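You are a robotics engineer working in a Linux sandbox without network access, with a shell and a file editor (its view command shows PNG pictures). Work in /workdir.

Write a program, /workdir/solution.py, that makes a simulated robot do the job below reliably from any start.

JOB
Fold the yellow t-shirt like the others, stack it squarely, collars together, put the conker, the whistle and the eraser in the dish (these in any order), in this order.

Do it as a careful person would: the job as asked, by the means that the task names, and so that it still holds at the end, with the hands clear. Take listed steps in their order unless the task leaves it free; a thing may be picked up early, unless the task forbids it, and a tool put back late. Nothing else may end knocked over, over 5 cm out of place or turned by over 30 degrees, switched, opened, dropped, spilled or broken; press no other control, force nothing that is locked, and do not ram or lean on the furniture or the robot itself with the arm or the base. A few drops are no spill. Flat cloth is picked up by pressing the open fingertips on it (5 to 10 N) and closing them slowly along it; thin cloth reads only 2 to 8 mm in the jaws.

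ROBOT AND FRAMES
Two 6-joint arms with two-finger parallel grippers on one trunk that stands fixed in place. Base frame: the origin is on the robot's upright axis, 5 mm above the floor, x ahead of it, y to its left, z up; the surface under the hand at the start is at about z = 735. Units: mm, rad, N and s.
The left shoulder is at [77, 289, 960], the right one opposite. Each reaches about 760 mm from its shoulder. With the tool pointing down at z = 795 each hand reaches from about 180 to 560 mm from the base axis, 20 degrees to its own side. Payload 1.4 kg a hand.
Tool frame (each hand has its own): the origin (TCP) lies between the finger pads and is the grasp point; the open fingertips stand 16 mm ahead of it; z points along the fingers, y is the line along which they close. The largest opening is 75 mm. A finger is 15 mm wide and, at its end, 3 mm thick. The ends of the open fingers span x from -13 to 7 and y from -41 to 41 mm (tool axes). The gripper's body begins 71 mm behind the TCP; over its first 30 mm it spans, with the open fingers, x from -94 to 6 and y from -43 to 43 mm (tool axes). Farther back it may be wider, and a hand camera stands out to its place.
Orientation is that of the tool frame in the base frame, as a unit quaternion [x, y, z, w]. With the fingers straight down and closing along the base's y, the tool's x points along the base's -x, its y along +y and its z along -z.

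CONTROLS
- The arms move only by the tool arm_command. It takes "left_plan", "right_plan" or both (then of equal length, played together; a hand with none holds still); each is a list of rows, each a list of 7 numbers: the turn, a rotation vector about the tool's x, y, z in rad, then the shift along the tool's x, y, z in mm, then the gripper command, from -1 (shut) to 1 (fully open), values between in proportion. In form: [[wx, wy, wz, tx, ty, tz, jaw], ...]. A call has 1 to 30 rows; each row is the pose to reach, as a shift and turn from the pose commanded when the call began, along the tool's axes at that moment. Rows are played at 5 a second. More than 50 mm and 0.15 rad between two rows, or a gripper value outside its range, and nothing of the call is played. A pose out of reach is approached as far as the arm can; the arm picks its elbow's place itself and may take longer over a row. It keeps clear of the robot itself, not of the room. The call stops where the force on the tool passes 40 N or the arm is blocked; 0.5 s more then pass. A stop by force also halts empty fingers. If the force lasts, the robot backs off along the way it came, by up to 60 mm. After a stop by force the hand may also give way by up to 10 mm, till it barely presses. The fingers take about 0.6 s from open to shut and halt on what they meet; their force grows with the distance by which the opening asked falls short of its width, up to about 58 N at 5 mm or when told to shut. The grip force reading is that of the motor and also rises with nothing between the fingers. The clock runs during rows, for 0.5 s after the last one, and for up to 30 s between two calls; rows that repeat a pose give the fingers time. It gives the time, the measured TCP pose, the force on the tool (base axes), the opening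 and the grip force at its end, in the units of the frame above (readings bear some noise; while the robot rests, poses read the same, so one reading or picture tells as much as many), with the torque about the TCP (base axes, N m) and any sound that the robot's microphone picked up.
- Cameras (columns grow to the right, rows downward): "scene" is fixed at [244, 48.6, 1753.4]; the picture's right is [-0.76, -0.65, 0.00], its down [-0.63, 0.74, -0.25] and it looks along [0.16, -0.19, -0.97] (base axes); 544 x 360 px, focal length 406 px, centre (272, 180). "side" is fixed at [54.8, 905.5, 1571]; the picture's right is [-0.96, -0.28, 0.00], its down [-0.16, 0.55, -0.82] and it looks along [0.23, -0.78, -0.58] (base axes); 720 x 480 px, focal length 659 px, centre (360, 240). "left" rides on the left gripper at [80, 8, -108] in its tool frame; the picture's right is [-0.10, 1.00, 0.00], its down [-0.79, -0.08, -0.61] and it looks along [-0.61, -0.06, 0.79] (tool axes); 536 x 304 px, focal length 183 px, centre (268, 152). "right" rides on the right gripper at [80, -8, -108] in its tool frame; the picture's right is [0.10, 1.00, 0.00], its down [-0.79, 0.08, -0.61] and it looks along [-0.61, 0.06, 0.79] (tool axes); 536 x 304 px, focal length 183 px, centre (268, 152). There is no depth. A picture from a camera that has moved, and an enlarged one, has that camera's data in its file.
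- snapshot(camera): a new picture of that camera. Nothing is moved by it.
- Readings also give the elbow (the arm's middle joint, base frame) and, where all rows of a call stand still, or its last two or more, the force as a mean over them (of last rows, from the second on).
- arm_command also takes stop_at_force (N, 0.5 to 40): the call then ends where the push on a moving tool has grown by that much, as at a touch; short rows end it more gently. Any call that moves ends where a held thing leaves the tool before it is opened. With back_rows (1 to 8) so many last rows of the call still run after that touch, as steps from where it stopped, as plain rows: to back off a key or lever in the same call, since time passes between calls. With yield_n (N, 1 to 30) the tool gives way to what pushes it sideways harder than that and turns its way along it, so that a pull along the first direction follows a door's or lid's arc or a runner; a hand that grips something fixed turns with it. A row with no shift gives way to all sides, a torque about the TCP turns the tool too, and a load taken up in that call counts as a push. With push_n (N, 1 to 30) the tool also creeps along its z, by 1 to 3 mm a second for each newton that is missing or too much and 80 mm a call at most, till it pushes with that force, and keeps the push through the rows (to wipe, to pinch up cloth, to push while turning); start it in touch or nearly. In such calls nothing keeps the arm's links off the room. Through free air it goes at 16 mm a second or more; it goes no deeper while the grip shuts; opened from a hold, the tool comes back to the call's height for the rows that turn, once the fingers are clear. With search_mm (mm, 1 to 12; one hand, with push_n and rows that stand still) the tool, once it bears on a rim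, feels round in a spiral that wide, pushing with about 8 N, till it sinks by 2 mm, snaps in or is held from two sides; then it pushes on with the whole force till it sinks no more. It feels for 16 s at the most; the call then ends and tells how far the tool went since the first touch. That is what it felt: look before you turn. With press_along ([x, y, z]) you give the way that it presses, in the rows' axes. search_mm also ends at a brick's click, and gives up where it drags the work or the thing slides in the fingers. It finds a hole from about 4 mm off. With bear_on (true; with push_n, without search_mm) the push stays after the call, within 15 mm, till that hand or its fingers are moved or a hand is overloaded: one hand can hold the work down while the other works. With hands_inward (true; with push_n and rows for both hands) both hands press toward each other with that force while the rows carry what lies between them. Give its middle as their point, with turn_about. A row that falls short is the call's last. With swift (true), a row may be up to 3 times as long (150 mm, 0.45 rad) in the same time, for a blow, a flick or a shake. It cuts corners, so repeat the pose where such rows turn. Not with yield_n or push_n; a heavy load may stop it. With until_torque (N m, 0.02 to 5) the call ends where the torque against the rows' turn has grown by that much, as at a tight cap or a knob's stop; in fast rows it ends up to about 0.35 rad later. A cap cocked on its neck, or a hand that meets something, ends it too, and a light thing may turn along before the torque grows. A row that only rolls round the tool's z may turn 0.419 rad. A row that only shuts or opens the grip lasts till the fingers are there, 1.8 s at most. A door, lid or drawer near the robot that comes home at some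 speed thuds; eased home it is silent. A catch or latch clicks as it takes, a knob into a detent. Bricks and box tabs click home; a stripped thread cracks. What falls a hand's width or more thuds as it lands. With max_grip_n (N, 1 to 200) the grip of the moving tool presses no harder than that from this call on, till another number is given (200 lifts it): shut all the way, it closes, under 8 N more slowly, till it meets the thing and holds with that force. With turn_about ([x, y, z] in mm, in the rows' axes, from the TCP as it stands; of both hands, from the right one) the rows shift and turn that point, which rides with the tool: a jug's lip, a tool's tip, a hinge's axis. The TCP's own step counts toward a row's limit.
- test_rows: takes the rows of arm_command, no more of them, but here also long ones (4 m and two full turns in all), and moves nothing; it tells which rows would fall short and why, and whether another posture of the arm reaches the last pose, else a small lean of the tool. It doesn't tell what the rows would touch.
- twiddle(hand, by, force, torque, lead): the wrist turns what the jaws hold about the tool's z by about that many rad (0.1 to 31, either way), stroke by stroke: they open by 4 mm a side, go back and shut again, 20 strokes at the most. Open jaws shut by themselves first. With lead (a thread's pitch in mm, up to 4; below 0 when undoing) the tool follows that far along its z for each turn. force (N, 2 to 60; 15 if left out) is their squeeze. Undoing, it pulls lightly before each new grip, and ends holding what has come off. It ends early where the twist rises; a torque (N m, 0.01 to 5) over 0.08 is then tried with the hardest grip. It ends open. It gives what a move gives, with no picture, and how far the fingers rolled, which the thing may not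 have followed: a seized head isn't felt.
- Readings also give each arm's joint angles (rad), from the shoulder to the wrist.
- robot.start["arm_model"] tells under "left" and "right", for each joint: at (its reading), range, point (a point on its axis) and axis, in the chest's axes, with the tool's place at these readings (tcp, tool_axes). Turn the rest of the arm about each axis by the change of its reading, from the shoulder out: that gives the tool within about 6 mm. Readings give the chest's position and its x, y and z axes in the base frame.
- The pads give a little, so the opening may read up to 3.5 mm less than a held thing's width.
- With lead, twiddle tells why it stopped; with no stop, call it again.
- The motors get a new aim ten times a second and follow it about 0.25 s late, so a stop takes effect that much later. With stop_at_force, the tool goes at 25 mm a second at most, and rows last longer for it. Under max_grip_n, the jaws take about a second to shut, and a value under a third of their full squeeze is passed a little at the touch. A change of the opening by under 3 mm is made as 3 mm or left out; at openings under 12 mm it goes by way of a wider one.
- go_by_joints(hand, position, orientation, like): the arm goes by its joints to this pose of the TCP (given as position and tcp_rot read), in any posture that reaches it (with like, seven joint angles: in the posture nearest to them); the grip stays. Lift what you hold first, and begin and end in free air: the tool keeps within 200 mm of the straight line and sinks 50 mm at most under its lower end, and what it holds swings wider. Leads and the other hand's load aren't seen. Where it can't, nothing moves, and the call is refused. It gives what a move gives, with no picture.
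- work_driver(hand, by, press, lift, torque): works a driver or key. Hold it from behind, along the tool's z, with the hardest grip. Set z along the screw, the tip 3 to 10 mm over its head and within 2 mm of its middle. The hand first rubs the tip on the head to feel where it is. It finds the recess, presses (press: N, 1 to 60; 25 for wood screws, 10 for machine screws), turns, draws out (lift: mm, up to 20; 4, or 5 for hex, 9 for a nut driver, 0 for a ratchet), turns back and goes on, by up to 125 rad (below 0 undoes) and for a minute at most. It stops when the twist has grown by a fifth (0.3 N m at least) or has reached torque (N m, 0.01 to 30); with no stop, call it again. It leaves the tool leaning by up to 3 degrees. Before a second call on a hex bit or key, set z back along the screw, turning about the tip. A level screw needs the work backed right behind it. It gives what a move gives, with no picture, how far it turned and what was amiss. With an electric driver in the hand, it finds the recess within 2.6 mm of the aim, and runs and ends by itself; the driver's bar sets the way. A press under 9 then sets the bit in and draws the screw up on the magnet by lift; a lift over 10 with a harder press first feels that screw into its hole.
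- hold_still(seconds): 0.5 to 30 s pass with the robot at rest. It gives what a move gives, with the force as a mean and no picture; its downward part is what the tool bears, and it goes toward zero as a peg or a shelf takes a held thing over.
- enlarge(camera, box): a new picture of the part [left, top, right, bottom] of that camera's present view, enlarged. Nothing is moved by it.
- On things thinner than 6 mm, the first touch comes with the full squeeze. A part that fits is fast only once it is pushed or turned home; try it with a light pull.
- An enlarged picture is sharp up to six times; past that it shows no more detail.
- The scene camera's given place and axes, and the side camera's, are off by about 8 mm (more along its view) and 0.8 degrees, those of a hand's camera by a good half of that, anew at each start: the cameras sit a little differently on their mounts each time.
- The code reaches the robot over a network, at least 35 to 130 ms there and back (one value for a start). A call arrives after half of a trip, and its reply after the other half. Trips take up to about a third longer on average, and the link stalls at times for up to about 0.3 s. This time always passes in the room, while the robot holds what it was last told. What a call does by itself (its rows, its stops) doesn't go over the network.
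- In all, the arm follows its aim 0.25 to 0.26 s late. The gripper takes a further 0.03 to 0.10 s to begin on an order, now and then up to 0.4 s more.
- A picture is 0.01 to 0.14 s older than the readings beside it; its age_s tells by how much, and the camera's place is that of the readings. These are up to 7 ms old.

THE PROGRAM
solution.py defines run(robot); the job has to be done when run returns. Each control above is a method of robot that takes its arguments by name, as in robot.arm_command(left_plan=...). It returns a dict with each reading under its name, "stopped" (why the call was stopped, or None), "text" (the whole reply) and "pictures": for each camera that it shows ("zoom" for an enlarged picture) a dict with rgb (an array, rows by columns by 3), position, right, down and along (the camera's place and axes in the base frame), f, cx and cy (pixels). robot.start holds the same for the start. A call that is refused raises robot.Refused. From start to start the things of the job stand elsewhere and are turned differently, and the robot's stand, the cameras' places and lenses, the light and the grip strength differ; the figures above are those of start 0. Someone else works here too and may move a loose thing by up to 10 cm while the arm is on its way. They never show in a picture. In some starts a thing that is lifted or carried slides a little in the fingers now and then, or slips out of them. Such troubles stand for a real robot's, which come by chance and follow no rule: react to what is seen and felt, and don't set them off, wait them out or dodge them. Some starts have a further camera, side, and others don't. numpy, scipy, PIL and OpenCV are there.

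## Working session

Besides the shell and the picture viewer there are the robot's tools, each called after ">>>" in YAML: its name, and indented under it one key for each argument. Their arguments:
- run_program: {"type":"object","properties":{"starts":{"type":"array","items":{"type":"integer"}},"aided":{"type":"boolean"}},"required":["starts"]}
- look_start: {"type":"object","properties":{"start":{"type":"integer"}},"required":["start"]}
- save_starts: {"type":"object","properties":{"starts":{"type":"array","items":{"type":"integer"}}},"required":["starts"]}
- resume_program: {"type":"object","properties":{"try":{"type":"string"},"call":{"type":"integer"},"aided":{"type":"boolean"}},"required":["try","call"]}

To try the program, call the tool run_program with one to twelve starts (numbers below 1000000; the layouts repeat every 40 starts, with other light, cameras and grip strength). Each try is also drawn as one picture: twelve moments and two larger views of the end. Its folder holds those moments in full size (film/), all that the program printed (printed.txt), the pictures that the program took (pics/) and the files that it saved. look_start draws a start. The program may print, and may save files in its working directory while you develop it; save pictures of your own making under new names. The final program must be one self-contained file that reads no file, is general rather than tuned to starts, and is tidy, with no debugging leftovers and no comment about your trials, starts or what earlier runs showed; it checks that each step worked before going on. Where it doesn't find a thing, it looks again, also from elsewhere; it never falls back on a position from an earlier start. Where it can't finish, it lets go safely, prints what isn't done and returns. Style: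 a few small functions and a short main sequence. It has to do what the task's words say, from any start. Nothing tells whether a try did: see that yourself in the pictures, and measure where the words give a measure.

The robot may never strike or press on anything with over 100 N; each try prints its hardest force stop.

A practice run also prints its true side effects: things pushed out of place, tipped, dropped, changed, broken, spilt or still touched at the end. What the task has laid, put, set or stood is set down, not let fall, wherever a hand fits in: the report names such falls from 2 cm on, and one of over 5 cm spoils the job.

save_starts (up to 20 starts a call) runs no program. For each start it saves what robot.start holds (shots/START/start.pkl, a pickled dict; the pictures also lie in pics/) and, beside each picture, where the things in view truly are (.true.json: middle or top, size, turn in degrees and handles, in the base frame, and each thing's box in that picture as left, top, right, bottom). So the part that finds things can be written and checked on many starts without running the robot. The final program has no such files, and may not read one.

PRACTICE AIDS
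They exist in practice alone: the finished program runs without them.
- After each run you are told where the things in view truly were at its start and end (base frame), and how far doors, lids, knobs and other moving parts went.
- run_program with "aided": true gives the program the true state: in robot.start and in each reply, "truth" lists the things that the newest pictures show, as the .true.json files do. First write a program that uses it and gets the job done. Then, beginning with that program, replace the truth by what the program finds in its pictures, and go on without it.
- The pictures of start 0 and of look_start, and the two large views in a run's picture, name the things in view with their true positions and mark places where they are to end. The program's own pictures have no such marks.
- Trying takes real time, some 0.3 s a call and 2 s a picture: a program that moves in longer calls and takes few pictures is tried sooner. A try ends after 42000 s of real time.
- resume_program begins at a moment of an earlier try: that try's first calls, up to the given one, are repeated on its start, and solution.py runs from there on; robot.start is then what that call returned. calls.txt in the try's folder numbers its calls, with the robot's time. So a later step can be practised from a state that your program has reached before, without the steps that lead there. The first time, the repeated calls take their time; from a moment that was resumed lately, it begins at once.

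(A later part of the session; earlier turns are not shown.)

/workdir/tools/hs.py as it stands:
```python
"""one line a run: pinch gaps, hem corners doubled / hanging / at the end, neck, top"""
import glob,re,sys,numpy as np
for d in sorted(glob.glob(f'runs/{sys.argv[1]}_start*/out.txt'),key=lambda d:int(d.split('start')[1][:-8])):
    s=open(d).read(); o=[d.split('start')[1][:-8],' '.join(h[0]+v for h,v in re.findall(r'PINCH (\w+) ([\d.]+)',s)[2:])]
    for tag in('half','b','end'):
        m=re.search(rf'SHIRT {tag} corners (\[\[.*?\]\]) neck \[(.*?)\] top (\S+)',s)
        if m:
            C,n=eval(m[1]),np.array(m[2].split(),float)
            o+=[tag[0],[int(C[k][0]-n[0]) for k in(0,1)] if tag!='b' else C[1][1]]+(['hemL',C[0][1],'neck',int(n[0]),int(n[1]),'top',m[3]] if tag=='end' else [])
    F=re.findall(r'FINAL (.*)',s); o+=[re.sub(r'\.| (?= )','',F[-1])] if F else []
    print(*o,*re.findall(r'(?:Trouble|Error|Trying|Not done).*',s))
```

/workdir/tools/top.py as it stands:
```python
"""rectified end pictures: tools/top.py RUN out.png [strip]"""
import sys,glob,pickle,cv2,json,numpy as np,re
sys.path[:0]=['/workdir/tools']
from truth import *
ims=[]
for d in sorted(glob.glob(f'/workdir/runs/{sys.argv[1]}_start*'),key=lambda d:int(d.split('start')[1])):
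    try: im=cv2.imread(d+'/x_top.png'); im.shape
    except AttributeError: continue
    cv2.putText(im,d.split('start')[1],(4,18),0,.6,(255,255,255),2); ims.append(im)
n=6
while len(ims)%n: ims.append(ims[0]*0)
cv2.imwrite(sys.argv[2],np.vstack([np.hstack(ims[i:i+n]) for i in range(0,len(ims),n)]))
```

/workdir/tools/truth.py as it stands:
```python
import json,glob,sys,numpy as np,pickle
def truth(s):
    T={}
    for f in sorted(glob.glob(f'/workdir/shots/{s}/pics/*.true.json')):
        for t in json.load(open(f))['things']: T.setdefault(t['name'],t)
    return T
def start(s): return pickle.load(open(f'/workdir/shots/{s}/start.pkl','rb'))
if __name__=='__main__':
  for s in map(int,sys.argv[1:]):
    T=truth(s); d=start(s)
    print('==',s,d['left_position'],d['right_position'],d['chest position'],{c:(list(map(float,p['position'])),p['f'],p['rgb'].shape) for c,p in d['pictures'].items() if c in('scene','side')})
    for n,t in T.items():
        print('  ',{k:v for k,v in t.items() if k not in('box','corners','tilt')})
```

>>> run_program:
  starts: [20,21,25,30,32,34,37,126,136,607,27,28]
  aided: true

```text
start 20: the program ran to its end; ended at 170 s after 86 calls; force stops 0; side effects: none; picture: runs/046_start20/film.png
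truly, at the start (base frame, mm): yellow t-shirt middle [460.0, 311.0, 747.0], its own corners (two of the hem, then the upper outer ends) [[215.0, 458.0, 746.0], [242.0, 126.0, 747.0], [593.0, 68.0, 748.0], [554.0, 571.0, 748.0]], the middle of its top edge [662.0, 327.0, 746.0], 100% lying open; conker middle [413.0, -15.0, 757.0], turned -90.0 degrees; finds dish top [403.0, -217.0, 749.0], turned -81.0 degrees; whistle middle [358.0, -89.0, 754.0], turned 63.0 degrees; eraser middle [297.0, 24.0, 753.0], turned 105.0 degrees; dish middle [403.0, -217.0, 759.0], turned -81.0 degrees; folded green t-shirt middle [597.0, -129.0, 797.0], turned -76.0 degrees; folded white t-shirt middle [603.0, -130.0, 775.0], turned -75.0 degrees; folded blue t-shirt middle [608.0, -124.0, 755.0], turned -78.0 degrees
truly, at the end (base frame, mm): yellow t-shirt middle [601.0, -128.0, 819.0], its own corners (two of the hem, then the upper outer ends) [[686.0, -65.0, 809.0], [721.0, -151.0, 808.0], [640.0, -76.0, 808.0], [636.0, -157.0, 817.0]], the middle of its top edge [698.0, -99.0, 812.0], 27% lying open; conker middle [413.0, -15.0, 757.0], turned -90.0 degrees; finds dish top [403.0, -217.0, 749.0], turned -81.0 degrees; whistle middle [358.0, -89.0, 754.0], turned 63.0 degrees; eraser middle [297.0, 24.0, 753.0], turned 105.0 degrees

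start 21: the program ran to its end; ended at 217 s after 105 calls; force stops 0; side effects: none; picture: runs/046_start21/film.png
truly, at the start (base frame, mm): yellow t-shirt middle [564.0, 347.0, 735.0], its own corners (two of the hem, then the upper outer ends) [[345.0, 530.0, 735.0], [320.0, 198.0, 735.0], [659.0, 86.0, 736.0], [697.0, 590.0, 736.0]], the middle of its top edge [766.0, 331.0, 734.0], 100% lying open; conker middle [408.0, 12.0, 745.0], turned -27.0 degrees; finds dish top [367.0, -172.0, 737.0], turned -91.0 degrees; whistle middle [327.0, -19.0, 742.0], turned 118.0 degrees; eraser middle [384.0, 152.0, 741.0], turned 8.0 degrees; dish middle [367.0, -172.0, 747.0], turned -91.0 degrees; folded green t-shirt middle [588.0, -97.0, 785.0], turned -95.0 degrees; folded white t-shirt middle [591.0, -107.0, 764.0], turned -94.0 degrees
truly, at the end (base frame, mm): yellow t-shirt middle [587.0, -101.0, 807.0], its own corners (two of the hem, then the upper outer ends) [[702.0, -63.0, 797.0], [696.0, -145.0, 796.0], [611.0, -54.0, 796.0], [607.0, -140.0, 805.0]], the middle of its top edge [687.0, -115.0, 812.0], 27% lying open; conker middle [408.0, 12.0, 745.0], turned -27.0 degrees; finds dish top [367.0, -172.0, 737.0], turned -91.0 degrees; whistle middle [327.0, -19.0, 742.0], turned 118.0 degrees; eraser middle [366.0, -65.0, 741.0], turned -92.0 degrees

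start 25: the program ran to its end; ended at 165 s after 86 calls; force stops 0; side effects: none; picture: runs/046_start25/film.png
truly, at the start (base frame, mm): yellow t-shirt middle [497.0, 254.0, 736.0], its own corners (two of the hem, then the upper outer ends) [[273.0, 430.0, 735.0], [259.0, 97.0, 736.0], [602.0, -3.0, 736.0], [622.0, 501.0, 736.0]], the middle of its top edge [700.0, 245.0, 735.0], 100% lying open; conker middle [283.0, -32.0, 745.0], turned -23.0 degrees; finds dish top [312.0, -241.0, 737.0], turned -86.0 degrees; whistle middle [443.0, -7.0, 742.0], turned -127.0 degrees; eraser middle [343.0, -32.0, 741.0], turned 6.0 degrees; dish middle [312.0, -241.0, 747.0], turned -86.0 degrees; folded green t-shirt middle [532.0, -176.0, 785.0], turned -82.0 degrees; folded white t-shirt middle [538.0, -177.0, 764.0], turned -81.0 degrees; folded blue t-shirt middle [543.0, -172.0, 743.0], turned -84.0 degrees
truly, at the end (base frame, mm): yellow t-shirt middle [529.0, -174.0, 808.0], its own corners (two of the hem, then the upper outer ends) [[624.0, -119.0, 797.0], [625.0, -158.0, 797.0], [555.0, -104.0, 797.0], [560.0, -207.0, 805.0]], the middle of its top edge [634.0, -168.0, 803.0], 26% lying open; conker middle [283.0, -32.0, 745.0], turned -23.0 degrees; finds dish top [312.0, -241.0, 737.0], turned -86.0 degrees; whistle middle [443.0, -7.0, 742.0], turned -127.0 degrees; eraser middle [343.0, -32.0, 741.0], turned 6.0 degrees

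start 30: the program ran to its end; ended at 237 s after 110 calls; force stops 0; side effects: none; picture: runs/046_start30/film.png
truly, at the start (base frame, mm): yellow t-shirt middle [578.0, 267.0, 735.0], its own corners (two of the hem, then the upper outer ends) [[377.0, 469.0, 734.0], [322.0, 141.0, 735.0], [650.0, -1.0, 736.0], [733.0, 497.0, 736.0]], the middle of its top edge [778.0, 234.0, 734.0], 100% lying open; conker middle [363.0, -56.0, 745.0], turned -79.0 degrees; finds dish top [357.0, -215.0, 737.0], turned -100.0 degrees; whistle middle [409.0, -7.0, 742.0], turned -174.0 degrees; eraser middle [373.0, 86.0, 741.0], turned -106.0 degrees; dish middle [357.0, -215.0, 747.0], turned -100.0 degrees; folded green t-shirt middle [563.0, -176.0, 785.0], turned -97.0 degrees; folded white t-shirt middle [566.0, -183.0, 763.0], turned -96.0 degrees; folded blue t-shirt middle [571.0, -180.0, 743.0], turned -98.0 degrees
truly, at the end (base frame, mm): yellow t-shirt middle [558.0, -179.0, 807.0], its own corners (two of the hem, then the upper outer ends) [[658.0, -154.0, 797.0], [670.0, -225.0, 797.0], [593.0, -126.0, 796.0], [572.0, -217.0, 804.0]], the middle of its top edge [648.0, -192.0, 804.0], 26% lying open; conker middle [363.0, -56.0, 745.0], turned -79.0 degrees; finds dish top [357.0, -215.0, 737.0], turned -100.0 degrees; whistle middle [409.0, -7.0, 742.0], turned -174.0 degrees; eraser middle [313.0, -94.0, 741.0], turned 80.0 degrees

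start 32: the program ran to its end; ended at 259 s after 126 calls; force stops 0; side effects: none; picture: runs/046_start32/film.png
truly, at the start (base frame, mm): yellow t-shirt middle [554.0, 372.0, 738.0], its own corners (two of the hem, then the upper outer ends) [[327.0, 546.0, 737.0], [317.0, 213.0, 738.0], [661.0, 117.0, 738.0], [676.0, 621.0, 738.0]], the middle of its top edge [757.0, 366.0, 737.0], 100% lying open; conker middle [357.0, 167.0, 747.0], turned 69.0 degrees; finds dish top [381.0, -140.0, 739.0], turned -90.0 degrees; whistle middle [337.0, 9.0, 744.0], turned -99.0 degrees; eraser middle [425.0, 138.0, 743.0], turned 29.0 degrees; dish middle [381.0, -140.0, 749.0], turned -90.0 degrees; folded green t-shirt middle [583.0, -74.0, 787.0], turned -90.0 degrees; folded white t-shirt middle [587.0, -82.0, 766.0], turned -89.0 degrees; folded blue t-shirt middle [592.0, -78.0, 745.0], turned -92.0 degrees
truly, at the end (base frame, mm): yellow t-shirt middle [580.0, -73.0, 809.0], its own corners (two of the hem, then the upper outer ends) [[687.0, -25.0, 799.0], [695.0, -113.0, 798.0], [612.0, -27.0, 799.0], [605.0, -103.0, 807.0]], the middle of its top edge [677.0, -79.0, 814.0], 27% lying open; conker middle [331.0, -37.0, 747.0], turned 70.0 degrees; finds dish top [381.0, -140.0, 739.0], turned -90.0 degrees; whistle middle [337.0, 9.0, 744.0], turned -99.0 degrees; eraser middle [393.0, -21.0, 743.0], turned 105.0 degrees

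start 34: the program ran to its end; ended at 171 s after 86 calls; force stops 0; side effects: none; picture: runs/046_start34/film.png
truly, at the start (base frame, mm): yellow t-shirt middle [442.0, 229.0, 735.0], its own corners (two of the hem, then the upper outer ends) [[213.0, 399.0, 735.0], [208.0, 66.0, 735.0], [553.0, -25.0, 736.0], [560.0, 480.0, 736.0]], the middle of its top edge [645.0, 226.0, 735.0], 100% lying open; conker middle [339.0, 4.0, 745.0], turned -143.0 degrees; finds dish top [290.0, -273.0, 737.0], turned -98.0 degrees; whistle middle [252.0, -143.0, 742.0], turned -37.0 degrees; eraser middle [251.0, 18.0, 741.0], turned -5.0 degrees; folded green t-shirt middle [503.0, -164.0, 785.0], turned -91.0 degrees; dish middle [290.0, -273.0, 747.0], turned -98.0 degrees; folded white t-shirt middle [507.0, -174.0, 764.0], turned -90.0 degrees; folded blue t-shirt middle [512.0, -170.0, 743.0], turned -92.0 degrees
truly, at the end (base frame, mm): yellow t-shirt middle [496.0, -161.0, 808.0], its own corners (two of the hem, then the upper outer ends) [[588.0, -125.0, 797.0], [589.0, -183.0, 796.0], [531.0, -118.0, 796.0], [538.0, -187.0, 805.0]], the middle of its top edge [606.0, -159.0, 797.0], 28% lying open; conker middle [339.0, 4.0, 745.0], turned -143.0 degrees; finds dish top [290.0, -273.0, 737.0], turned -98.0 degrees; whistle middle [252.0, -143.0, 742.0], turned -37.0 degrees; eraser middle [251.0, 18.0, 741.0], turned -5.0 degrees; dish middle [290.0, -273.0, 747.0], turned -98.0 degrees

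start 37: the program ran to its end; ended at 301 s after 140 calls; force stops 0; side effects: none; picture: runs/046_start37/film.png
truly, at the start (base frame, mm): yellow t-shirt middle [556.0, 405.0, 747.0], its own corners (two of the hem, then the upper outer ends) [[328.0, 576.0, 746.0], [321.0, 243.0, 747.0], [665.0, 150.0, 747.0], [677.0, 654.0, 747.0]], the middle of its top edge [759.0, 400.0, 746.0], 100% lying open; conker middle [339.0, 84.0, 756.0], turned -7.0 degrees; finds dish top [391.0, -111.0, 748.0], turned -92.0 degrees; whistle middle [523.0, 143.0, 753.0], turned -180.0 degrees; eraser middle [416.0, 163.0, 752.0], turned 47.0 degrees; dish middle [391.0, -111.0, 758.0], turned -92.0 degrees; folded green t-shirt middle [593.0, -18.0, 796.0], turned -79.0 degrees; folded white t-shirt middle [600.0, -18.0, 775.0], turned -77.0 degrees; folded blue t-shirt middle [604.0, -11.0, 754.0], turned -80.0 degrees
truly, at the end (base frame, mm): yellow t-shirt middle [591.0, -21.0, 819.0], its own corners (two of the hem, then the upper outer ends) [[685.0, 33.0, 808.0], [711.0, -39.0, 808.0], [629.0, 29.0, 808.0], [614.0, -57.0, 816.0]], the middle of its top edge [685.0, -6.0, 831.0], 27% lying open; conker middle [335.0, 8.0, 756.0], turned -6.0 degrees; finds dish top [391.0, -111.0, 748.0], turned -92.0 degrees; whistle middle [433.0, 0.0, 753.0], turned 73.0 degrees; eraser middle [376.0, 25.0, 752.0], turned 89.0 degrees

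start 126: the program ran to its end; ended at 301 s after 137 calls; force stops 0; side effects: none; picture: runs/046_start126/film.png
truly, at the start (base frame, mm): yellow t-shirt middle [518.0, 432.0, 744.0], its own corners (two of the hem, then the upper outer ends) [[278.0, 587.0, 743.0], [295.0, 254.0, 744.0], [645.0, 186.0, 744.0], [620.0, 690.0, 744.0]], the middle of its top edge [720.0, 443.0, 743.0], 100% lying open; conker middle [421.0, 157.0, 753.0], turned -109.0 degrees; finds dish top [386.0, -63.0, 745.0], turned -81.0 degrees; whistle middle [494.0, 158.0, 750.0], turned 3.0 degrees; eraser middle [293.0, 208.0, 749.0], turned -80.0 degrees; dish middle [386.0, -63.0, 755.0], turned -81.0 degrees; folded green t-shirt middle [595.0, -19.0, 793.0], turned -85.0 degrees; folded white t-shirt middle [599.0, -26.0, 772.0], turned -84.0 degrees; folded blue t-shirt middle [604.0, -21.0, 751.0], turned -86.0 degrees
truly, at the end (base frame, mm): yellow t-shirt middle [598.0, -20.0, 817.0], its own corners (two of the hem, then the upper outer ends) [[687.0, 27.0, 805.0], [714.0, -40.0, 804.0], [627.0, 24.0, 805.0], [616.0, -53.0, 814.0]], the middle of its top edge [700.0, -9.0, 818.0], 27% lying open; conker middle [388.0, 48.0, 754.0], turned -103.0 degrees; finds dish top [387.0, -64.0, 745.0], turned -82.0 degrees; whistle middle [430.0, 47.0, 750.0], turned -105.0 degrees; eraser middle [334.0, 48.0, 749.0], turned 84.0 degrees

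start 136: the program ran to its end; ended at 162 s after 86 calls; force stops 0; side effects: none; picture: runs/046_start136/film.png
truly, at the start (base frame, mm): yellow t-shirt middle [536.0, 227.0, 733.0], its own corners (two of the hem, then the upper outer ends) [[341.0, 435.0, 733.0], [276.0, 108.0, 733.0], [599.0, -43.0, 734.0], [697.0, 452.0, 734.0]], the middle of its top edge [735.0, 187.0, 733.0], 100% lying open; conker middle [317.0, -184.0, 743.0], turned 138.0 degrees; finds dish top [324.0, -292.0, 735.0], turned -96.0 degrees; whistle middle [429.0, 4.0, 740.0], turned 15.0 degrees; eraser middle [329.0, -12.0, 739.0], turned -58.0 degrees; dish middle [324.0, -292.0, 745.0], turned -96.0 degrees; folded green t-shirt middle [557.0, -189.0, 783.0], turned -105.0 degrees; folded white t-shirt middle [558.0, -202.0, 762.0], turned -104.0 degrees; folded blue t-shirt middle [565.0, -199.0, 741.0], turned -106.0 degrees
truly, at the end (base frame, mm): yellow t-shirt middle [553.0, -189.0, 806.0], its own corners (two of the hem, then the upper outer ends) [[667.0, -175.0, 795.0], [644.0, -207.0, 795.0], [596.0, -133.0, 794.0], [573.0, -234.0, 803.0]], the middle of its top edge [651.0, -219.0, 796.0], 26% lying open; conker middle [317.0, -184.0, 743.0], turned 138.0 degrees; finds dish top [324.0, -292.0, 735.0], turned -96.0 degrees; whistle middle [429.0, 4.0, 740.0], turned 15.0 degrees; eraser middle [329.0, -12.0, 739.0], turned -58.0 degrees

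start 607: the program ran to its end; ended at 161 s after 86 calls; force stops 0; side effects: none; picture: runs/046_start607/film.png
truly, at the start (base frame, mm): yellow t-shirt middle [592.0, 191.0, 746.0], its own corners (two of the hem, then the upper outer ends) [[381.0, 383.0, 746.0], [342.0, 53.0, 746.0], [676.0, -73.0, 747.0], [735.0, 428.0, 747.0]], the middle of its top edge [793.0, 167.0, 746.0], 100% lying open; conker middle [335.0, -158.0, 756.0], turned 176.0 degrees; finds dish top [379.0, -309.0, 748.0], turned -93.0 degrees; whistle middle [349.0, -57.0, 753.0], turned -10.0 degrees; eraser middle [424.0, -48.0, 752.0], turned -29.0 degrees; dish middle [379.0, -309.0, 758.0], turned -93.0 degrees; folded green t-shirt middle [582.0, -209.0, 796.0], turned -91.0 degrees; folded white t-shirt middle [588.0, -214.0, 775.0], turned -90.0 degrees; folded blue t-shirt middle [592.0, -210.0, 754.0], turned -92.0 degrees
truly, at the end (base frame, mm): yellow t-shirt middle [579.0, -211.0, 818.0], its own corners (two of the hem, then the upper outer ends) [[686.0, -146.0, 808.0], [690.0, -238.0, 808.0], [604.0, -162.0, 807.0], [602.0, -245.0, 816.0]], the middle of its top edge [680.0, -209.0, 817.0], 27% lying open; conker middle [335.0, -158.0, 756.0], turned 176.0 degrees; finds dish top [379.0, -309.0, 748.0], turned -93.0 degrees; whistle middle [349.0, -57.0, 753.0], turned -10.0 degrees; eraser middle [424.0, -48.0, 752.0], turned -29.0 degrees

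start 27: the program ran to its end; ended at 167 s after 86 calls; force stops 0; side effects: none; picture: runs/046_start27/film.png
truly, at the start (base frame, mm): yellow t-shirt middle [547.0, 187.0, 733.0], its own corners (two of the hem, then the upper outer ends) [[343.0, 387.0, 732.0], [293.0, 57.0, 733.0], [623.0, -79.0, 733.0], [698.0, 420.0, 733.0]], the middle of its top edge [748.0, 157.0, 732.0], 100% lying open; conker middle [326.0, -188.0, 742.0], turned -96.0 degrees; finds dish top [306.0, -293.0, 734.0], turned -94.0 degrees; whistle middle [393.0, -11.0, 739.0], turned -30.0 degrees; eraser middle [320.0, -40.0, 738.0], turned -31.0 degrees; dish middle [306.0, -293.0, 744.0], turned -94.0 degrees; folded green t-shirt middle [537.0, -216.0, 782.0], turned -75.0 degrees; folded white t-shirt middle [543.0, -223.0, 761.0], turned -74.0 degrees; folded blue t-shirt middle [547.0, -214.0, 740.0], turned -77.0 degrees
truly, at the end (base frame, mm): yellow t-shirt middle [538.0, -221.0, 805.0], its own corners (two of the hem, then the upper outer ends) [[610.0, -134.0, 794.0], [622.0, -211.0, 794.0], [582.0, -175.0, 796.0], [572.0, -251.0, 802.0]], the middle of its top edge [631.0, -171.0, 794.0], 28% lying open; conker middle [326.0, -188.0, 742.0], turned -96.0 degrees; finds dish top [306.0, -293.0, 734.0], turned -94.0 degrees; whistle middle [393.0, -11.0, 739.0], turned -30.0 degrees; eraser middle [320.0, -40.0, 738.0], turned -31.0 degrees; dish middle [306.0, -293.0, 744.0], turned -94.0 degrees

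start 28: the program ran to its end; ended at 183 s after 92 calls; force stops 0; side effects: none; picture: runs/046_start28/film.png
truly, at the start (base frame, mm): yellow t-shirt middle [590.0, 242.0, 735.0], its own corners (two of the hem, then the upper outer ends) [[378.0, 432.0, 735.0], [342.0, 101.0, 735.0], [677.0, -21.0, 736.0], [731.0, 481.0, 736.0]], the middle of its top edge [792.0, 220.0, 735.0], 100% lying open; conker middle [426.0, -132.0, 745.0], turned 84.0 degrees; finds dish top [367.0, -267.0, 737.0], turned -94.0 degrees; whistle middle [332.0, -100.0, 742.0], turned 115.0 degrees; eraser middle [408.0, -29.0, 741.0], turned 103.0 degrees; dish middle [367.0, -267.0, 747.0], turned -94.0 degrees; folded green t-shirt middle [589.0, -164.0, 785.0], turned -90.0 degrees; folded white t-shirt middle [595.0, -168.0, 764.0], turned -89.0 degrees; folded blue t-shirt middle [599.0, -164.0, 743.0], turned -92.0 degrees
truly, at the end (base frame, mm): yellow t-shirt middle [587.0, -168.0, 807.0], its own corners (two of the hem, then the upper outer ends) [[704.0, -93.0, 793.0], [709.0, -219.0, 787.0], [601.0, -150.0, 796.0], [601.0, -195.0, 803.0]], the middle of its top edge [690.0, -156.0, 806.0], 30% lying open; conker middle [426.0, -132.0, 745.0], turned 84.0 degrees; finds dish top [367.0, -267.0, 737.0], turned -94.0 degrees; whistle middle [332.0, -100.0, 742.0], turned 115.0 degrees; eraser middle [408.0, -29.0, 741.0], turned 103.0 degrees
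```

```bash
cd /workdir && cp final_b.py solution.py; R=$(ls runs | tail -1 | cut -c1-3); echo $R; python3 tools/hs.py $R; python3 tools/top.py $R view/a.png; grep -v start36 /tmp/ph.txt | tail -20
```

```text
046
20 l6.5 r5.1 h [-9, -14] b -42 e [-2, 8] hemL 32 neck 103 -4 top 97 [-96 -98] [122 106] [218 204]
21 l5.5 r6.5 h [-2, -13] b -9 e [10, 12] hemL 40 neck 96 -13 top 91 [-101 -99] [119 92] [220 191]
25 l4.8 r4.2 h [-9, -19] b 4 e [-2, -7] hemL 40 neck 103 -10 top 99 [-102 -88] [123 103] [225 191]
27 l4.5 r5.9 h [-8, -35] b -4 e [-10, -20] hemL 68 neck 122 26 top 97 [-102 -98] [119 105] [221 204]
28 l3.6 r4.9 h [8, 16] b -29 e [13, 19] hemL 75 neck 105 12 top 101 [-101 -104] [123 112] [225 216]
30 l7.7 r4.4 h [-3, -18] b -28 e [6, 26] hemL 28 neck 89 -11 top 96 [-104 -95] [116 94] [220 189]
32 l5.0 r5.4 h [9, -5] b -16 e [11, 17] hemL 39 neck 95 -15 top 95 [-106 -96] [114 102] [220 198]
34 l5.8 r4.8 h [-19, -16] b 2 e [-19, -17] hemL 48 neck 114 14 top 95 [-113 -90] [117 108] [230 198]
37 l4.7 r5.2 h [6, -26] b -33 e [9, 18] hemL 21 neck 95 -17 top 98 [-107 -99] [109 95] [216 195]
126 l3.5 r4.8 h [-3, -8] b -13 e [-9, 11] hemL 31 neck 113 -7 top 96 [-105 -98] [126 95] [230 193]
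136 l4.6 r4.0 h [-3, -28] b 4 e [4, -10] hemL 39 neck 96 -7 top 97 [-105 -91] [115 93] [220 184]
607 l5.2 r4.8 h [2, 1] b -8 e [5, 10] hemL 67 neck 106 4 top 100 [-104 -97] [118 100] [223 196]
027_start136 117 2 [(24, 17, 301, -84), (30, 15, 101, 16)]
027_start213 124 1 [(25, 15, 228, -68)]
/030_start25 101 1 [(50, 18, -217, 143)]
/034_start31 110 3 [(51, 15, 119, 83)]
/034_start34 102 3 [(49, 19, 277, 82)]
(array([  2,  18,   1,   2,  12,  61, 236, 334, 110,   6]), array([12, 14, 16, 18, 20, 22, 24, 26, 30, 40, 99]))
```

View /workdir/view/a.png

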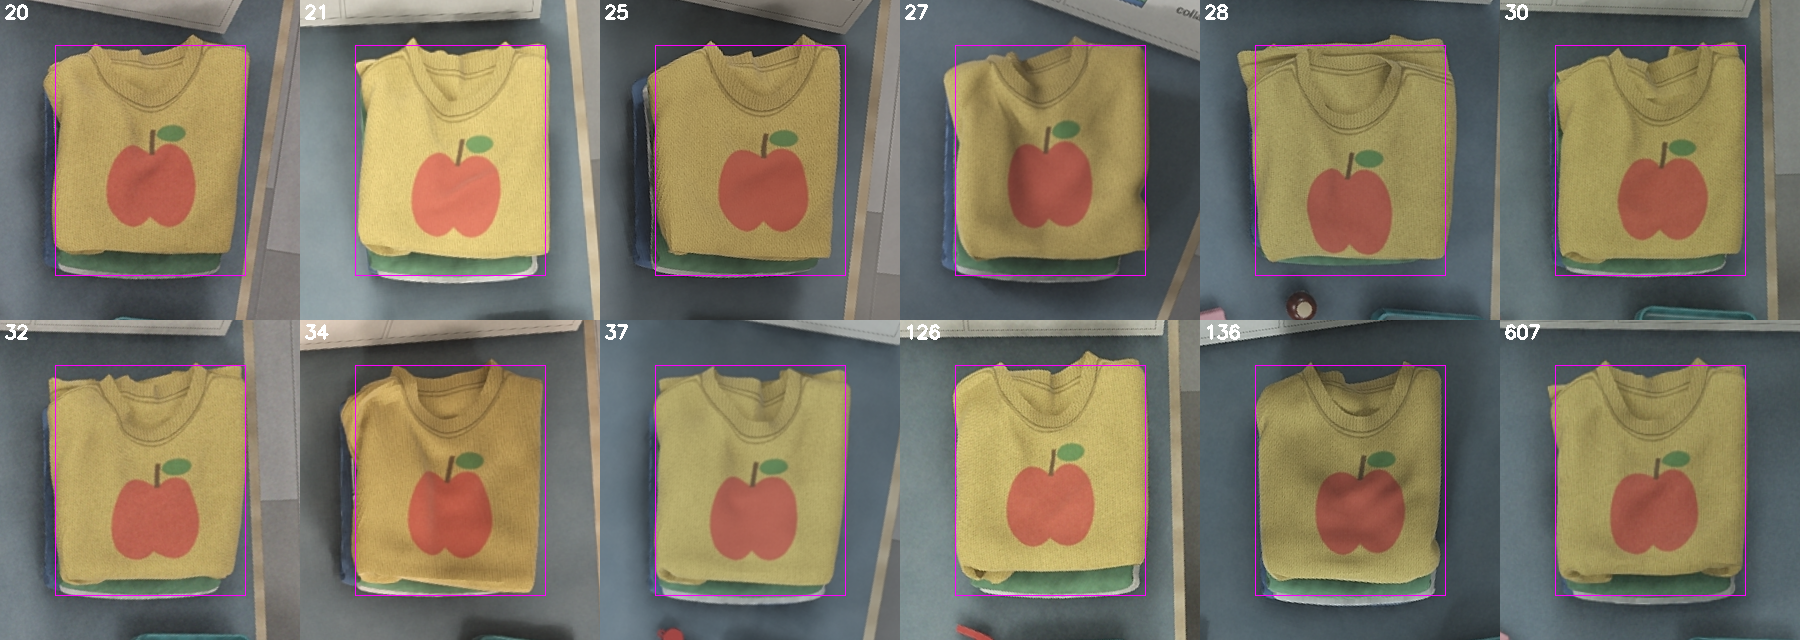

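```bash
cd /workdir && ls && wc -l dev/p*.py && cat dev/p6.py
```

```text
dev
final_a.py
final_b.py
mk.sh
old
pics
runs
shots
solution.py
start0
tools
view
  272 dev/p1.py
  313 dev/p2.py
   63 dev/p3.py
  137 dev/p4.py
  160 dev/p5.py
  286 dev/p6.py
 1231 total


# ---------------------------------------------------------------- holding cloth

# A place in the shirt's pattern; the tool's heading against the shirt's, its tilt, its cant and its opening;
# how far the hand moves toward the hem as it closes; and the least that the jaws read with all layers in them.
Grip = namedtuple("Grip", "along left heading tilt cant jaw sweep least")
PINCH_FORCE = 7.5


def canted(axes, cloth, angle):
    """The tool turned so that the finger on the collar's side stands lower."""
    return turn(level(cloth.heading + 90) * np.radians(angle)) @ axes


def cloth_pose(scene, arm, cloth, grip):
    """The pose nearest to a grip that is in reach and clear of all else."""
    tip, obstacles, options = cloth.at(grip.along, grip.left, 2), scene.obstacles(), []
    for askew, tilt in product(range(-50, 51, 5), range(0, 45, 2)):
        pose = Pose(tip, canted(tool_axes(cloth.heading + grip.heading + askew, tilt), cloth, grip.cant), grip.jaw)
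        if arm.reaches(tip, pose.axes, 0.08):
            awkward = abs(askew) / 3 + abs(tilt - grip.tilt) / 2 + max(tilt - 38, 0)
            options.append((2 * min(clearance(pose, obstacles), 8) - awkward, pose))
    return best(options, f"the {arm.hand} hand cannot reach the shirt")


def hover(scene, cloth, lines, grips):
    """Bring the hands over their grips, and follow the cloth if they see it elsewhere: (cloth, poses)."""
    body = scene.body
    for _ in range(3):
        poses = {hand: cloth_pose(scene, arm, cloth, grips[hand]) for hand, arm in body.arms.items()}
        get_ready(body)
        body.swing(**{hand: arm.above(poses[hand], 130) for hand, arm in body.arms.items()})
        seen = relocate([scene.eyes.look(hand) for hand in HANDS], lines, cloth) or cloth
        if all(distance(seen.at(*grip[:2]), cloth.at(*grip[:2])) < 25 for grip in grips.values()):
            return cloth, poses
        cloth = seen
    raise Trouble("the shirt does not stay in one place")


def close_on(body, cloth, grips, poses, force):
    """Press the open fingertips on the cloth, close them slowly along it, and ease off.

    Where one finger stands on the table and one on the cloth, the cant grows as they close, so that both bear.
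    """
    paths = {}
    for hand, pose in poses.items():
        sweep, paths[hand] = -grips[hand].sweep * level(cloth.heading), body.arms[hand].landing(pose)
        for part in (*np.linspace(0, 1, 7), 1):
            axes = canted(pose.axes, cloth, 4 * grips[hand].cant * part**2)
            paths[hand].append(Pose(pose.tip + part * sweep, axes, (1 - part) * pose.jaw, force))
    try:
        body.glide(80, **paths)
    except Trouble:  # cloth that slides between the closing fingers may stop the move
        body.glide(80, **{hand: path[-1:] * 4 for hand, path in paths.items()})
    body.glide(**{hand: body.arms[hand].above(body.arms[hand].goal, 3) for hand in poses})


def pinch(scene, cloth, lines, grips):
    """Take hold of the cloth with both hands; a hand that got too little of it tries again."""
    body = scene.body
    cloth, poses = hover(scene, cloth, lines, grips)
    for count in range(3):
        body.glide(200, **{hand: body.arms[hand].above(pose, 14 if count else 40) for hand, pose in poses.items()})
        close_on(body, cloth, grips, poses, PINCH_FORCE + count)
        poses = {hand: pose for hand, pose in poses.items()
                 if body.arms[hand].gap < (grips[hand].least if count < 2 else EMPTY)}
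        if not poses:
            return cloth
        body.glide(**{hand: [pose._replace(jaw=jaw, press=PINCH_FORCE / 2) for jaw in np.linspace(0, pose.jaw, 4)]
                      for hand, pose in poses.items()})
        poses = {hand: pose._replace(jaw=min(pose.jaw + 10, OPEN)) for hand, pose in poses.items()}
    raise Trouble("the fingers got no hold of the shirt")


def carry_cloth(body, speed, *pairs):
    body.follow(speed, *pairs)
    if min(body.left.gap, body.right.gap) < EMPTY:
        raise Trouble("the shirt slipped out of the fingers")


def release(body):
    """Open both hands a little and draw them back along the fingers, then up."""
    paths = {}
    for hand, arm in body.arms.items():
        pose = arm.goal._replace(jaw=25)
        back = arm.leaned(pose.tip - 35 * pose.axes[:, 2], pose.axes)
        paths[hand] = [pose, pose, back, arm.leaned(back.tip + 90 * UP - 20 * level(arm.bearing(back.tip)), back.axes)]
    body.glide(100, **paths)
    get_ready(body, ["right"])
    park(body)


# ---------------------------------------------------------------- the fold across

CROSS_FOLD = 230  # from the hem
HANG = 208  # how far the doubled shirt hangs below the hands
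SIDE_GRIPS = {hand: Grip(CROSS_FOLD, 142 * side, 85, 15, 0, 50, 0, EMPTY) for hand, side in SIDE.items()}
EDGE_GRIPS = {"left": Grip(CROSS_FOLD + 14, 92, 0, 32, 0, 55, 0, 3), "right": Grip(422, 77, 90, 30, 2.5, 70, 29, 3)}
DOUBLED = mirrored([(CROSS_FOLD, 167), *SHIRT[1:5], (398, 166), (438, 166), *SHIRT[7:12]])
DOUBLED_LINES = {("yellow", "table"): dotted(DOUBLED, 6), ("print", "yellow"): dotted(APPLE, 10)}


def covered(doubled, points):
    along, left, _ = doubled.local(points).T
    return (along > CROSS_FOLD - 50) & (along < 495) & (abs(left) < 290)


def plan_doubled(scene, floor, places):
    """Where to lay the shirt doubled, with its collar to the right: on free table, in easy reach of both hands."""
    left, right, options = scene.body.left, scene.body.right, []
    footprint = np.array(list(product(range(CROSS_FOLD, 490, 15), range(-100, 261, 20), [0])))
    shoulder = EDGE_GRIPS["right"]
    for x, y, heading in product(range(440, 621, 10), range(-60, 241, 10), range(-100, -49, 10)):
        doubled = Frame(Frame(np.array([x, y, scene.height]), heading).at(-shoulder.along, -shoulder.left), heading)
        first, last = (doubled.at(along, SIDE_GRIPS["right"].left) for along in (CROSS_FOLD + HANG, CROSS_FOLD))
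        strains = [2 * (right.stretch(doubled.at(*shoulder[:2])) - 595), right.stretch(last) - 620, 2 * (285 - last[0]),
                   2 * (285 - first[0]), left.stretch(doubled.at(*EDGE_GRIPS["left"][:2])) - 490]
        in_the_way = sum(covered(doubled, thing.core) for thing in scene.things)
        no_room = max(15 * in_the_way - np.sum(~covered(doubled, places + [0, 15, 0])), 0)
        cost = np.sum(np.maximum(strains, 0) ** 2) / 40 + 4 * np.sum(floor.room_at(doubled.world(footprint)) == 0)
        options.append((y / 100 - abs(heading + 80) / 10 - cost - 25 * in_the_way - 6 * no_room, doubled))
    return best(options, "there is no room for folding")


def make_room(scene, shirt):
    """Choose the place for the doubled shirt, and set aside the small things that lie there."""
    floor = Floor(scene, shirt)
    grid = np.array(list(product(range(270, 500, 20), range(-400, 200, 20), [scene.height])))
    places = grid[(floor.room_at(grid) > 28) & (shirt.local(grid)[:, 1] < -290)]
    doubled = plan_doubled(scene, floor, places)
    places = places[~covered(doubled, places + [0, 15, 0])]
    merits = (np.minimum(floor.room_at(places), 45) / 3 + np.minimum(distance(places, scene.pile.origin), 220) / 8
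              - distance(places, scene.dish.origin) / 100)
    for count in range(6):
        in_the_way = [thing for thing in scene.loose() if covered(doubled, thing.core)]
        if not in_the_way or not len(places):
            break
        with attempt(scene):
            taken = take(scene, in_the_way[count % len(in_the_way)], dict.fromkeys(HANDS, 0))
            set_on_table(scene, *taken, zip(places, merits))
        scene.survey()
    return doubled


def bring_near(scene, shirt):
    """Slide the shirt with the left fingertips till the right hand reaches its side."""
    body, left = scene.body, scene.body.left
    for _ in range(3):
        too_far = body.right.stretch(shirt.at(*SIDE_GRIPS["right"][:2])) - 632
        if too_far < 0:
            break
        start, shift = shirt.at(170, -110, 2), (1.25 * too_far + 30) * level(-125)
        first, last = (left.leaned(tip, tool_axes(left.bearing(start)), OPEN) for tip in (start, start + shift))
        get_ready(body, ["left"])
        body.glide(200, left=left.above(first, 40))
        body.glide(80, left=[*left.landing(first), first._replace(press=5), last._replace(press=5), last,
                             left.above(last, 60)])
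        park(body)
        expected = Frame(shirt.origin + 0.8 * shift, shirt.heading)
        shirt = relocate([scene.eyes.look("scene")], SHIRT_LINES, expected) or expected
    return shirt


def fold_across(scene, shirt, doubled):
    """Lift the shirt by its middle, so that it hangs double, and lay it down with the hem half underneath."""
    body = scene.body
    shirt = pinch(scene, shirt, SHIRT_LINES, SIDE_GRIPS)
    askew = {hand: heading_of(-arm.goal.axes[:, 0]) - shirt.heading for hand, arm in body.arms.items()}

    def pair(frame, along, height, lean):
        headings = {"left": max(frame.heading + askew["left"], -40), "right": max(frame.heading + askew["right"], 70)}
        return {hand: arm.leaned(frame.at(along, SIDE_GRIPS[hand].left, height), tool_axes(headings[hand]), by=lean)
                for hand, arm in body.arms.items()}

    collar = CROSS_FOLD + HANG + 16
    start, end = Frame(shirt.at(CROSS_FOLD, 0), shirt.heading), Frame(doubled.at(collar, 0), doubled.heading)
    last = pair(doubled, CROSS_FOLD + 14, 10, 38)
    last["right"] = body.right.above(last["right"], lowest(last["right"].axes))
    carry_cloth(body, 160, pair(start, 0, 110, 50), *(pair(frame, 0, HANG + 45, 65) for frame in start.toward(end, 5)))
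    carry_cloth(body, 110, pair(end, 0, HANG, 65), pair(end, 80 - HANG, 80, 55), last)
    release(body)
    seen = (relocate([scene.eyes.close_up(doubled.at(335, 0), 290)], DOUBLED_LINES, doubled)
            or relocate(list(look_round(scene.eyes, ["left"])), DOUBLED_LINES, doubled))
    if not seen:
        raise Trouble("the fold across did not come out flat")
    return seen


# ---------------------------------------------------------------- the sides, folded under on the pile

FOLDED_HEIGHT = 44.0
# The left hand's way over the pile: toward the collar, to the left, and above the pile's top.
WAY = np.array([(-81.0, 150, 340), (-81, -90, 170), (-85, 15, 88), (-89, 75, 28)])
FULL_STRETCH = 775.0


def edge_pair(body, frame, span, height, roll):
    """The hands on the left edge's fold line; the left one rolls about that line, so its pleat isn't twisted."""
    left, tip, tilt = body.left, frame.at(0, 0, height), EDGE_GRIPS["left"].tilt
    rolled = [turn(level(frame.heading) * np.radians(-angle)) @ tool_axes(frame.heading, tilt)
              for angle in np.arange(roll, 92, 2)]
    stretched = turn(UP * np.radians(left.bearing(tip) - frame.heading + 90 - tilt)) @ rolled[-1]
    axes = next((axes for axes in rolled if left.reaches(tip, axes, 0.08)), stretched if roll > 50 else rolled[0])
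    aloft = np.clip((height - 120) / 110, 0, 1)
    shoulder = frame.at(span, -23, height - 10 * aloft)
    return {"left": left.leaned(tip, axes),
            "right": body.right.leaned(shoulder, tool_axes(frame.heading + 80, 14 + 12 * aloft))}


def way_over(body, pile, span):
    """The left hand's way over the pile, with its outermost points drawn in till both hands reach them."""
    way = WAY + PILE.height * UP
    while body.right.stretch(pile.world(way[0] + [span, 0, 0])) > FULL_STRETCH - 5 and way[0, 1] > way[3, 1]:
        way[0, 1] -= 2
    while body.left.stretch(pile.world(way[1])) > FULL_STRETCH and way[1, 1] < way[2, 1]:
        way[1] += [0, 2, 0.7]
    return way


def fold_onto_pile(scene, doubled):
    """Hang the doubled shirt from its left edge, trail its right side onto the pile, and come back over it."""
    body, left, right, pile = scene.body, scene.body.left, scene.body.right, scene.pile
    pinch(scene, doubled, DOUBLED_LINES, EDGE_GRIPS)
    span = distance(left.goal.tip, right.goal.tip) + 10
    way = way_over(body, pile, span)
    start = Frame(np.r_[left.goal.tip[:2], scene.height], doubled.heading)
    over = [Frame(pile.at(along, across), pile.heading) for along, across, _ in way]
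    flight = [edge_pair(body, frame, span, way[0, 2] + 10, 15 * k) for k, frame in enumerate(start.toward(over[0], 5))]
    laying = [edge_pair(body, frame, span, height, 60) for frame, height in zip(over, way[:, 2])]
    carry_cloth(body, 150, *(edge_pair(body, start, span, height, 0) for height in (110, 230)), *flight)
    carry_cloth(body, 60, *laying[:1] * 3)
    carry_cloth(body, 100, laying[1])
    carry_cloth(body, 100, *laying[2:])
    parted = right.goal._replace(jaw=14)
    body.glide(60, right=[parted, parted, right.leaned(parted.tip + 34 * level(pile.heading), parted.axes)])
    release(body)
    scene.pile_height += FOLDED_HEIGHT


def pat_flat(scene):
    """Press the folded shirt's bulging side down with the right fingertips."""
    body, arm, pile, path = scene.body, scene.body.right, scene.pile, []
    for along in (-75, -25, 30):
        pose = arm.leaned(pile.at(along, -28, PILE.height + FOLDED_HEIGHT / 2), tool_axes(pile.heading, 30), 60)
        path += [arm.above(pose, 45), pose, pose._replace(press=3), pose, arm.above(pose, 45)]
    get_ready(body, ["right"])
    body.swing(right=arm.above(path[0], 60))
    body.glide(100, right=[*path, arm.above(path[-1], 60)])
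    park(body)


def lies_square(scene):
    """Whether the folded shirt's edges are seen within 25 mm of the pile's."""
    picture = scene.eyes.close_up(scene.pile.at(0, 0, scene.pile_height), 230)
    blobs = [blob for blob in picture.blobs("yellow", scene.height + PILE.height + FOLDED_HEIGHT / 2)
             if distance(blob.core, scene.pile.origin) < 150]
    if not blobs:
        return False
    points = scene.pile.local(blobs[0].points)[:, :2]
    edges = np.array([points.max(axis=0), -points.min(axis=0)])
    return np.abs(edges - [PILE.length / 2 + 4, PILE.width / 2 + 4]).max() < 25


def run(robot):
    scene = Scene(robot)
    steps = ["folding and stacking the t-shirt", "putting the conker, the whistle and the eraser in the dish"]
    try:
        shirt = calibrate(scene.body, scene.eyes)
        scene.height = shirt.origin[2]
        scene.survey(THING_COUNT)
        place = make_room(scene, shirt)
        doubled = fold_across(scene, bring_near(scene, shirt), place)
        scene.survey()
        fold_onto_pile(scene, doubled)
        pat_flat(scene)
        if not lies_square(scene):
            print("Not done: the t-shirt is on the pile, but its edges are not seen to lie square with it.")
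        del steps[0]
        fill_dish(scene, free=Frame(doubled.at(420, -40), doubled.heading))
    except (Trouble, robot.Refused) as trouble:
        print(f"Not done: {', and '.join(steps)}; {trouble}.")
        with suppress(Trouble, robot.Refused):
            let_go(scene)
            for hand in HANDS[::-1]:
                park(scene.body, [hand])
```

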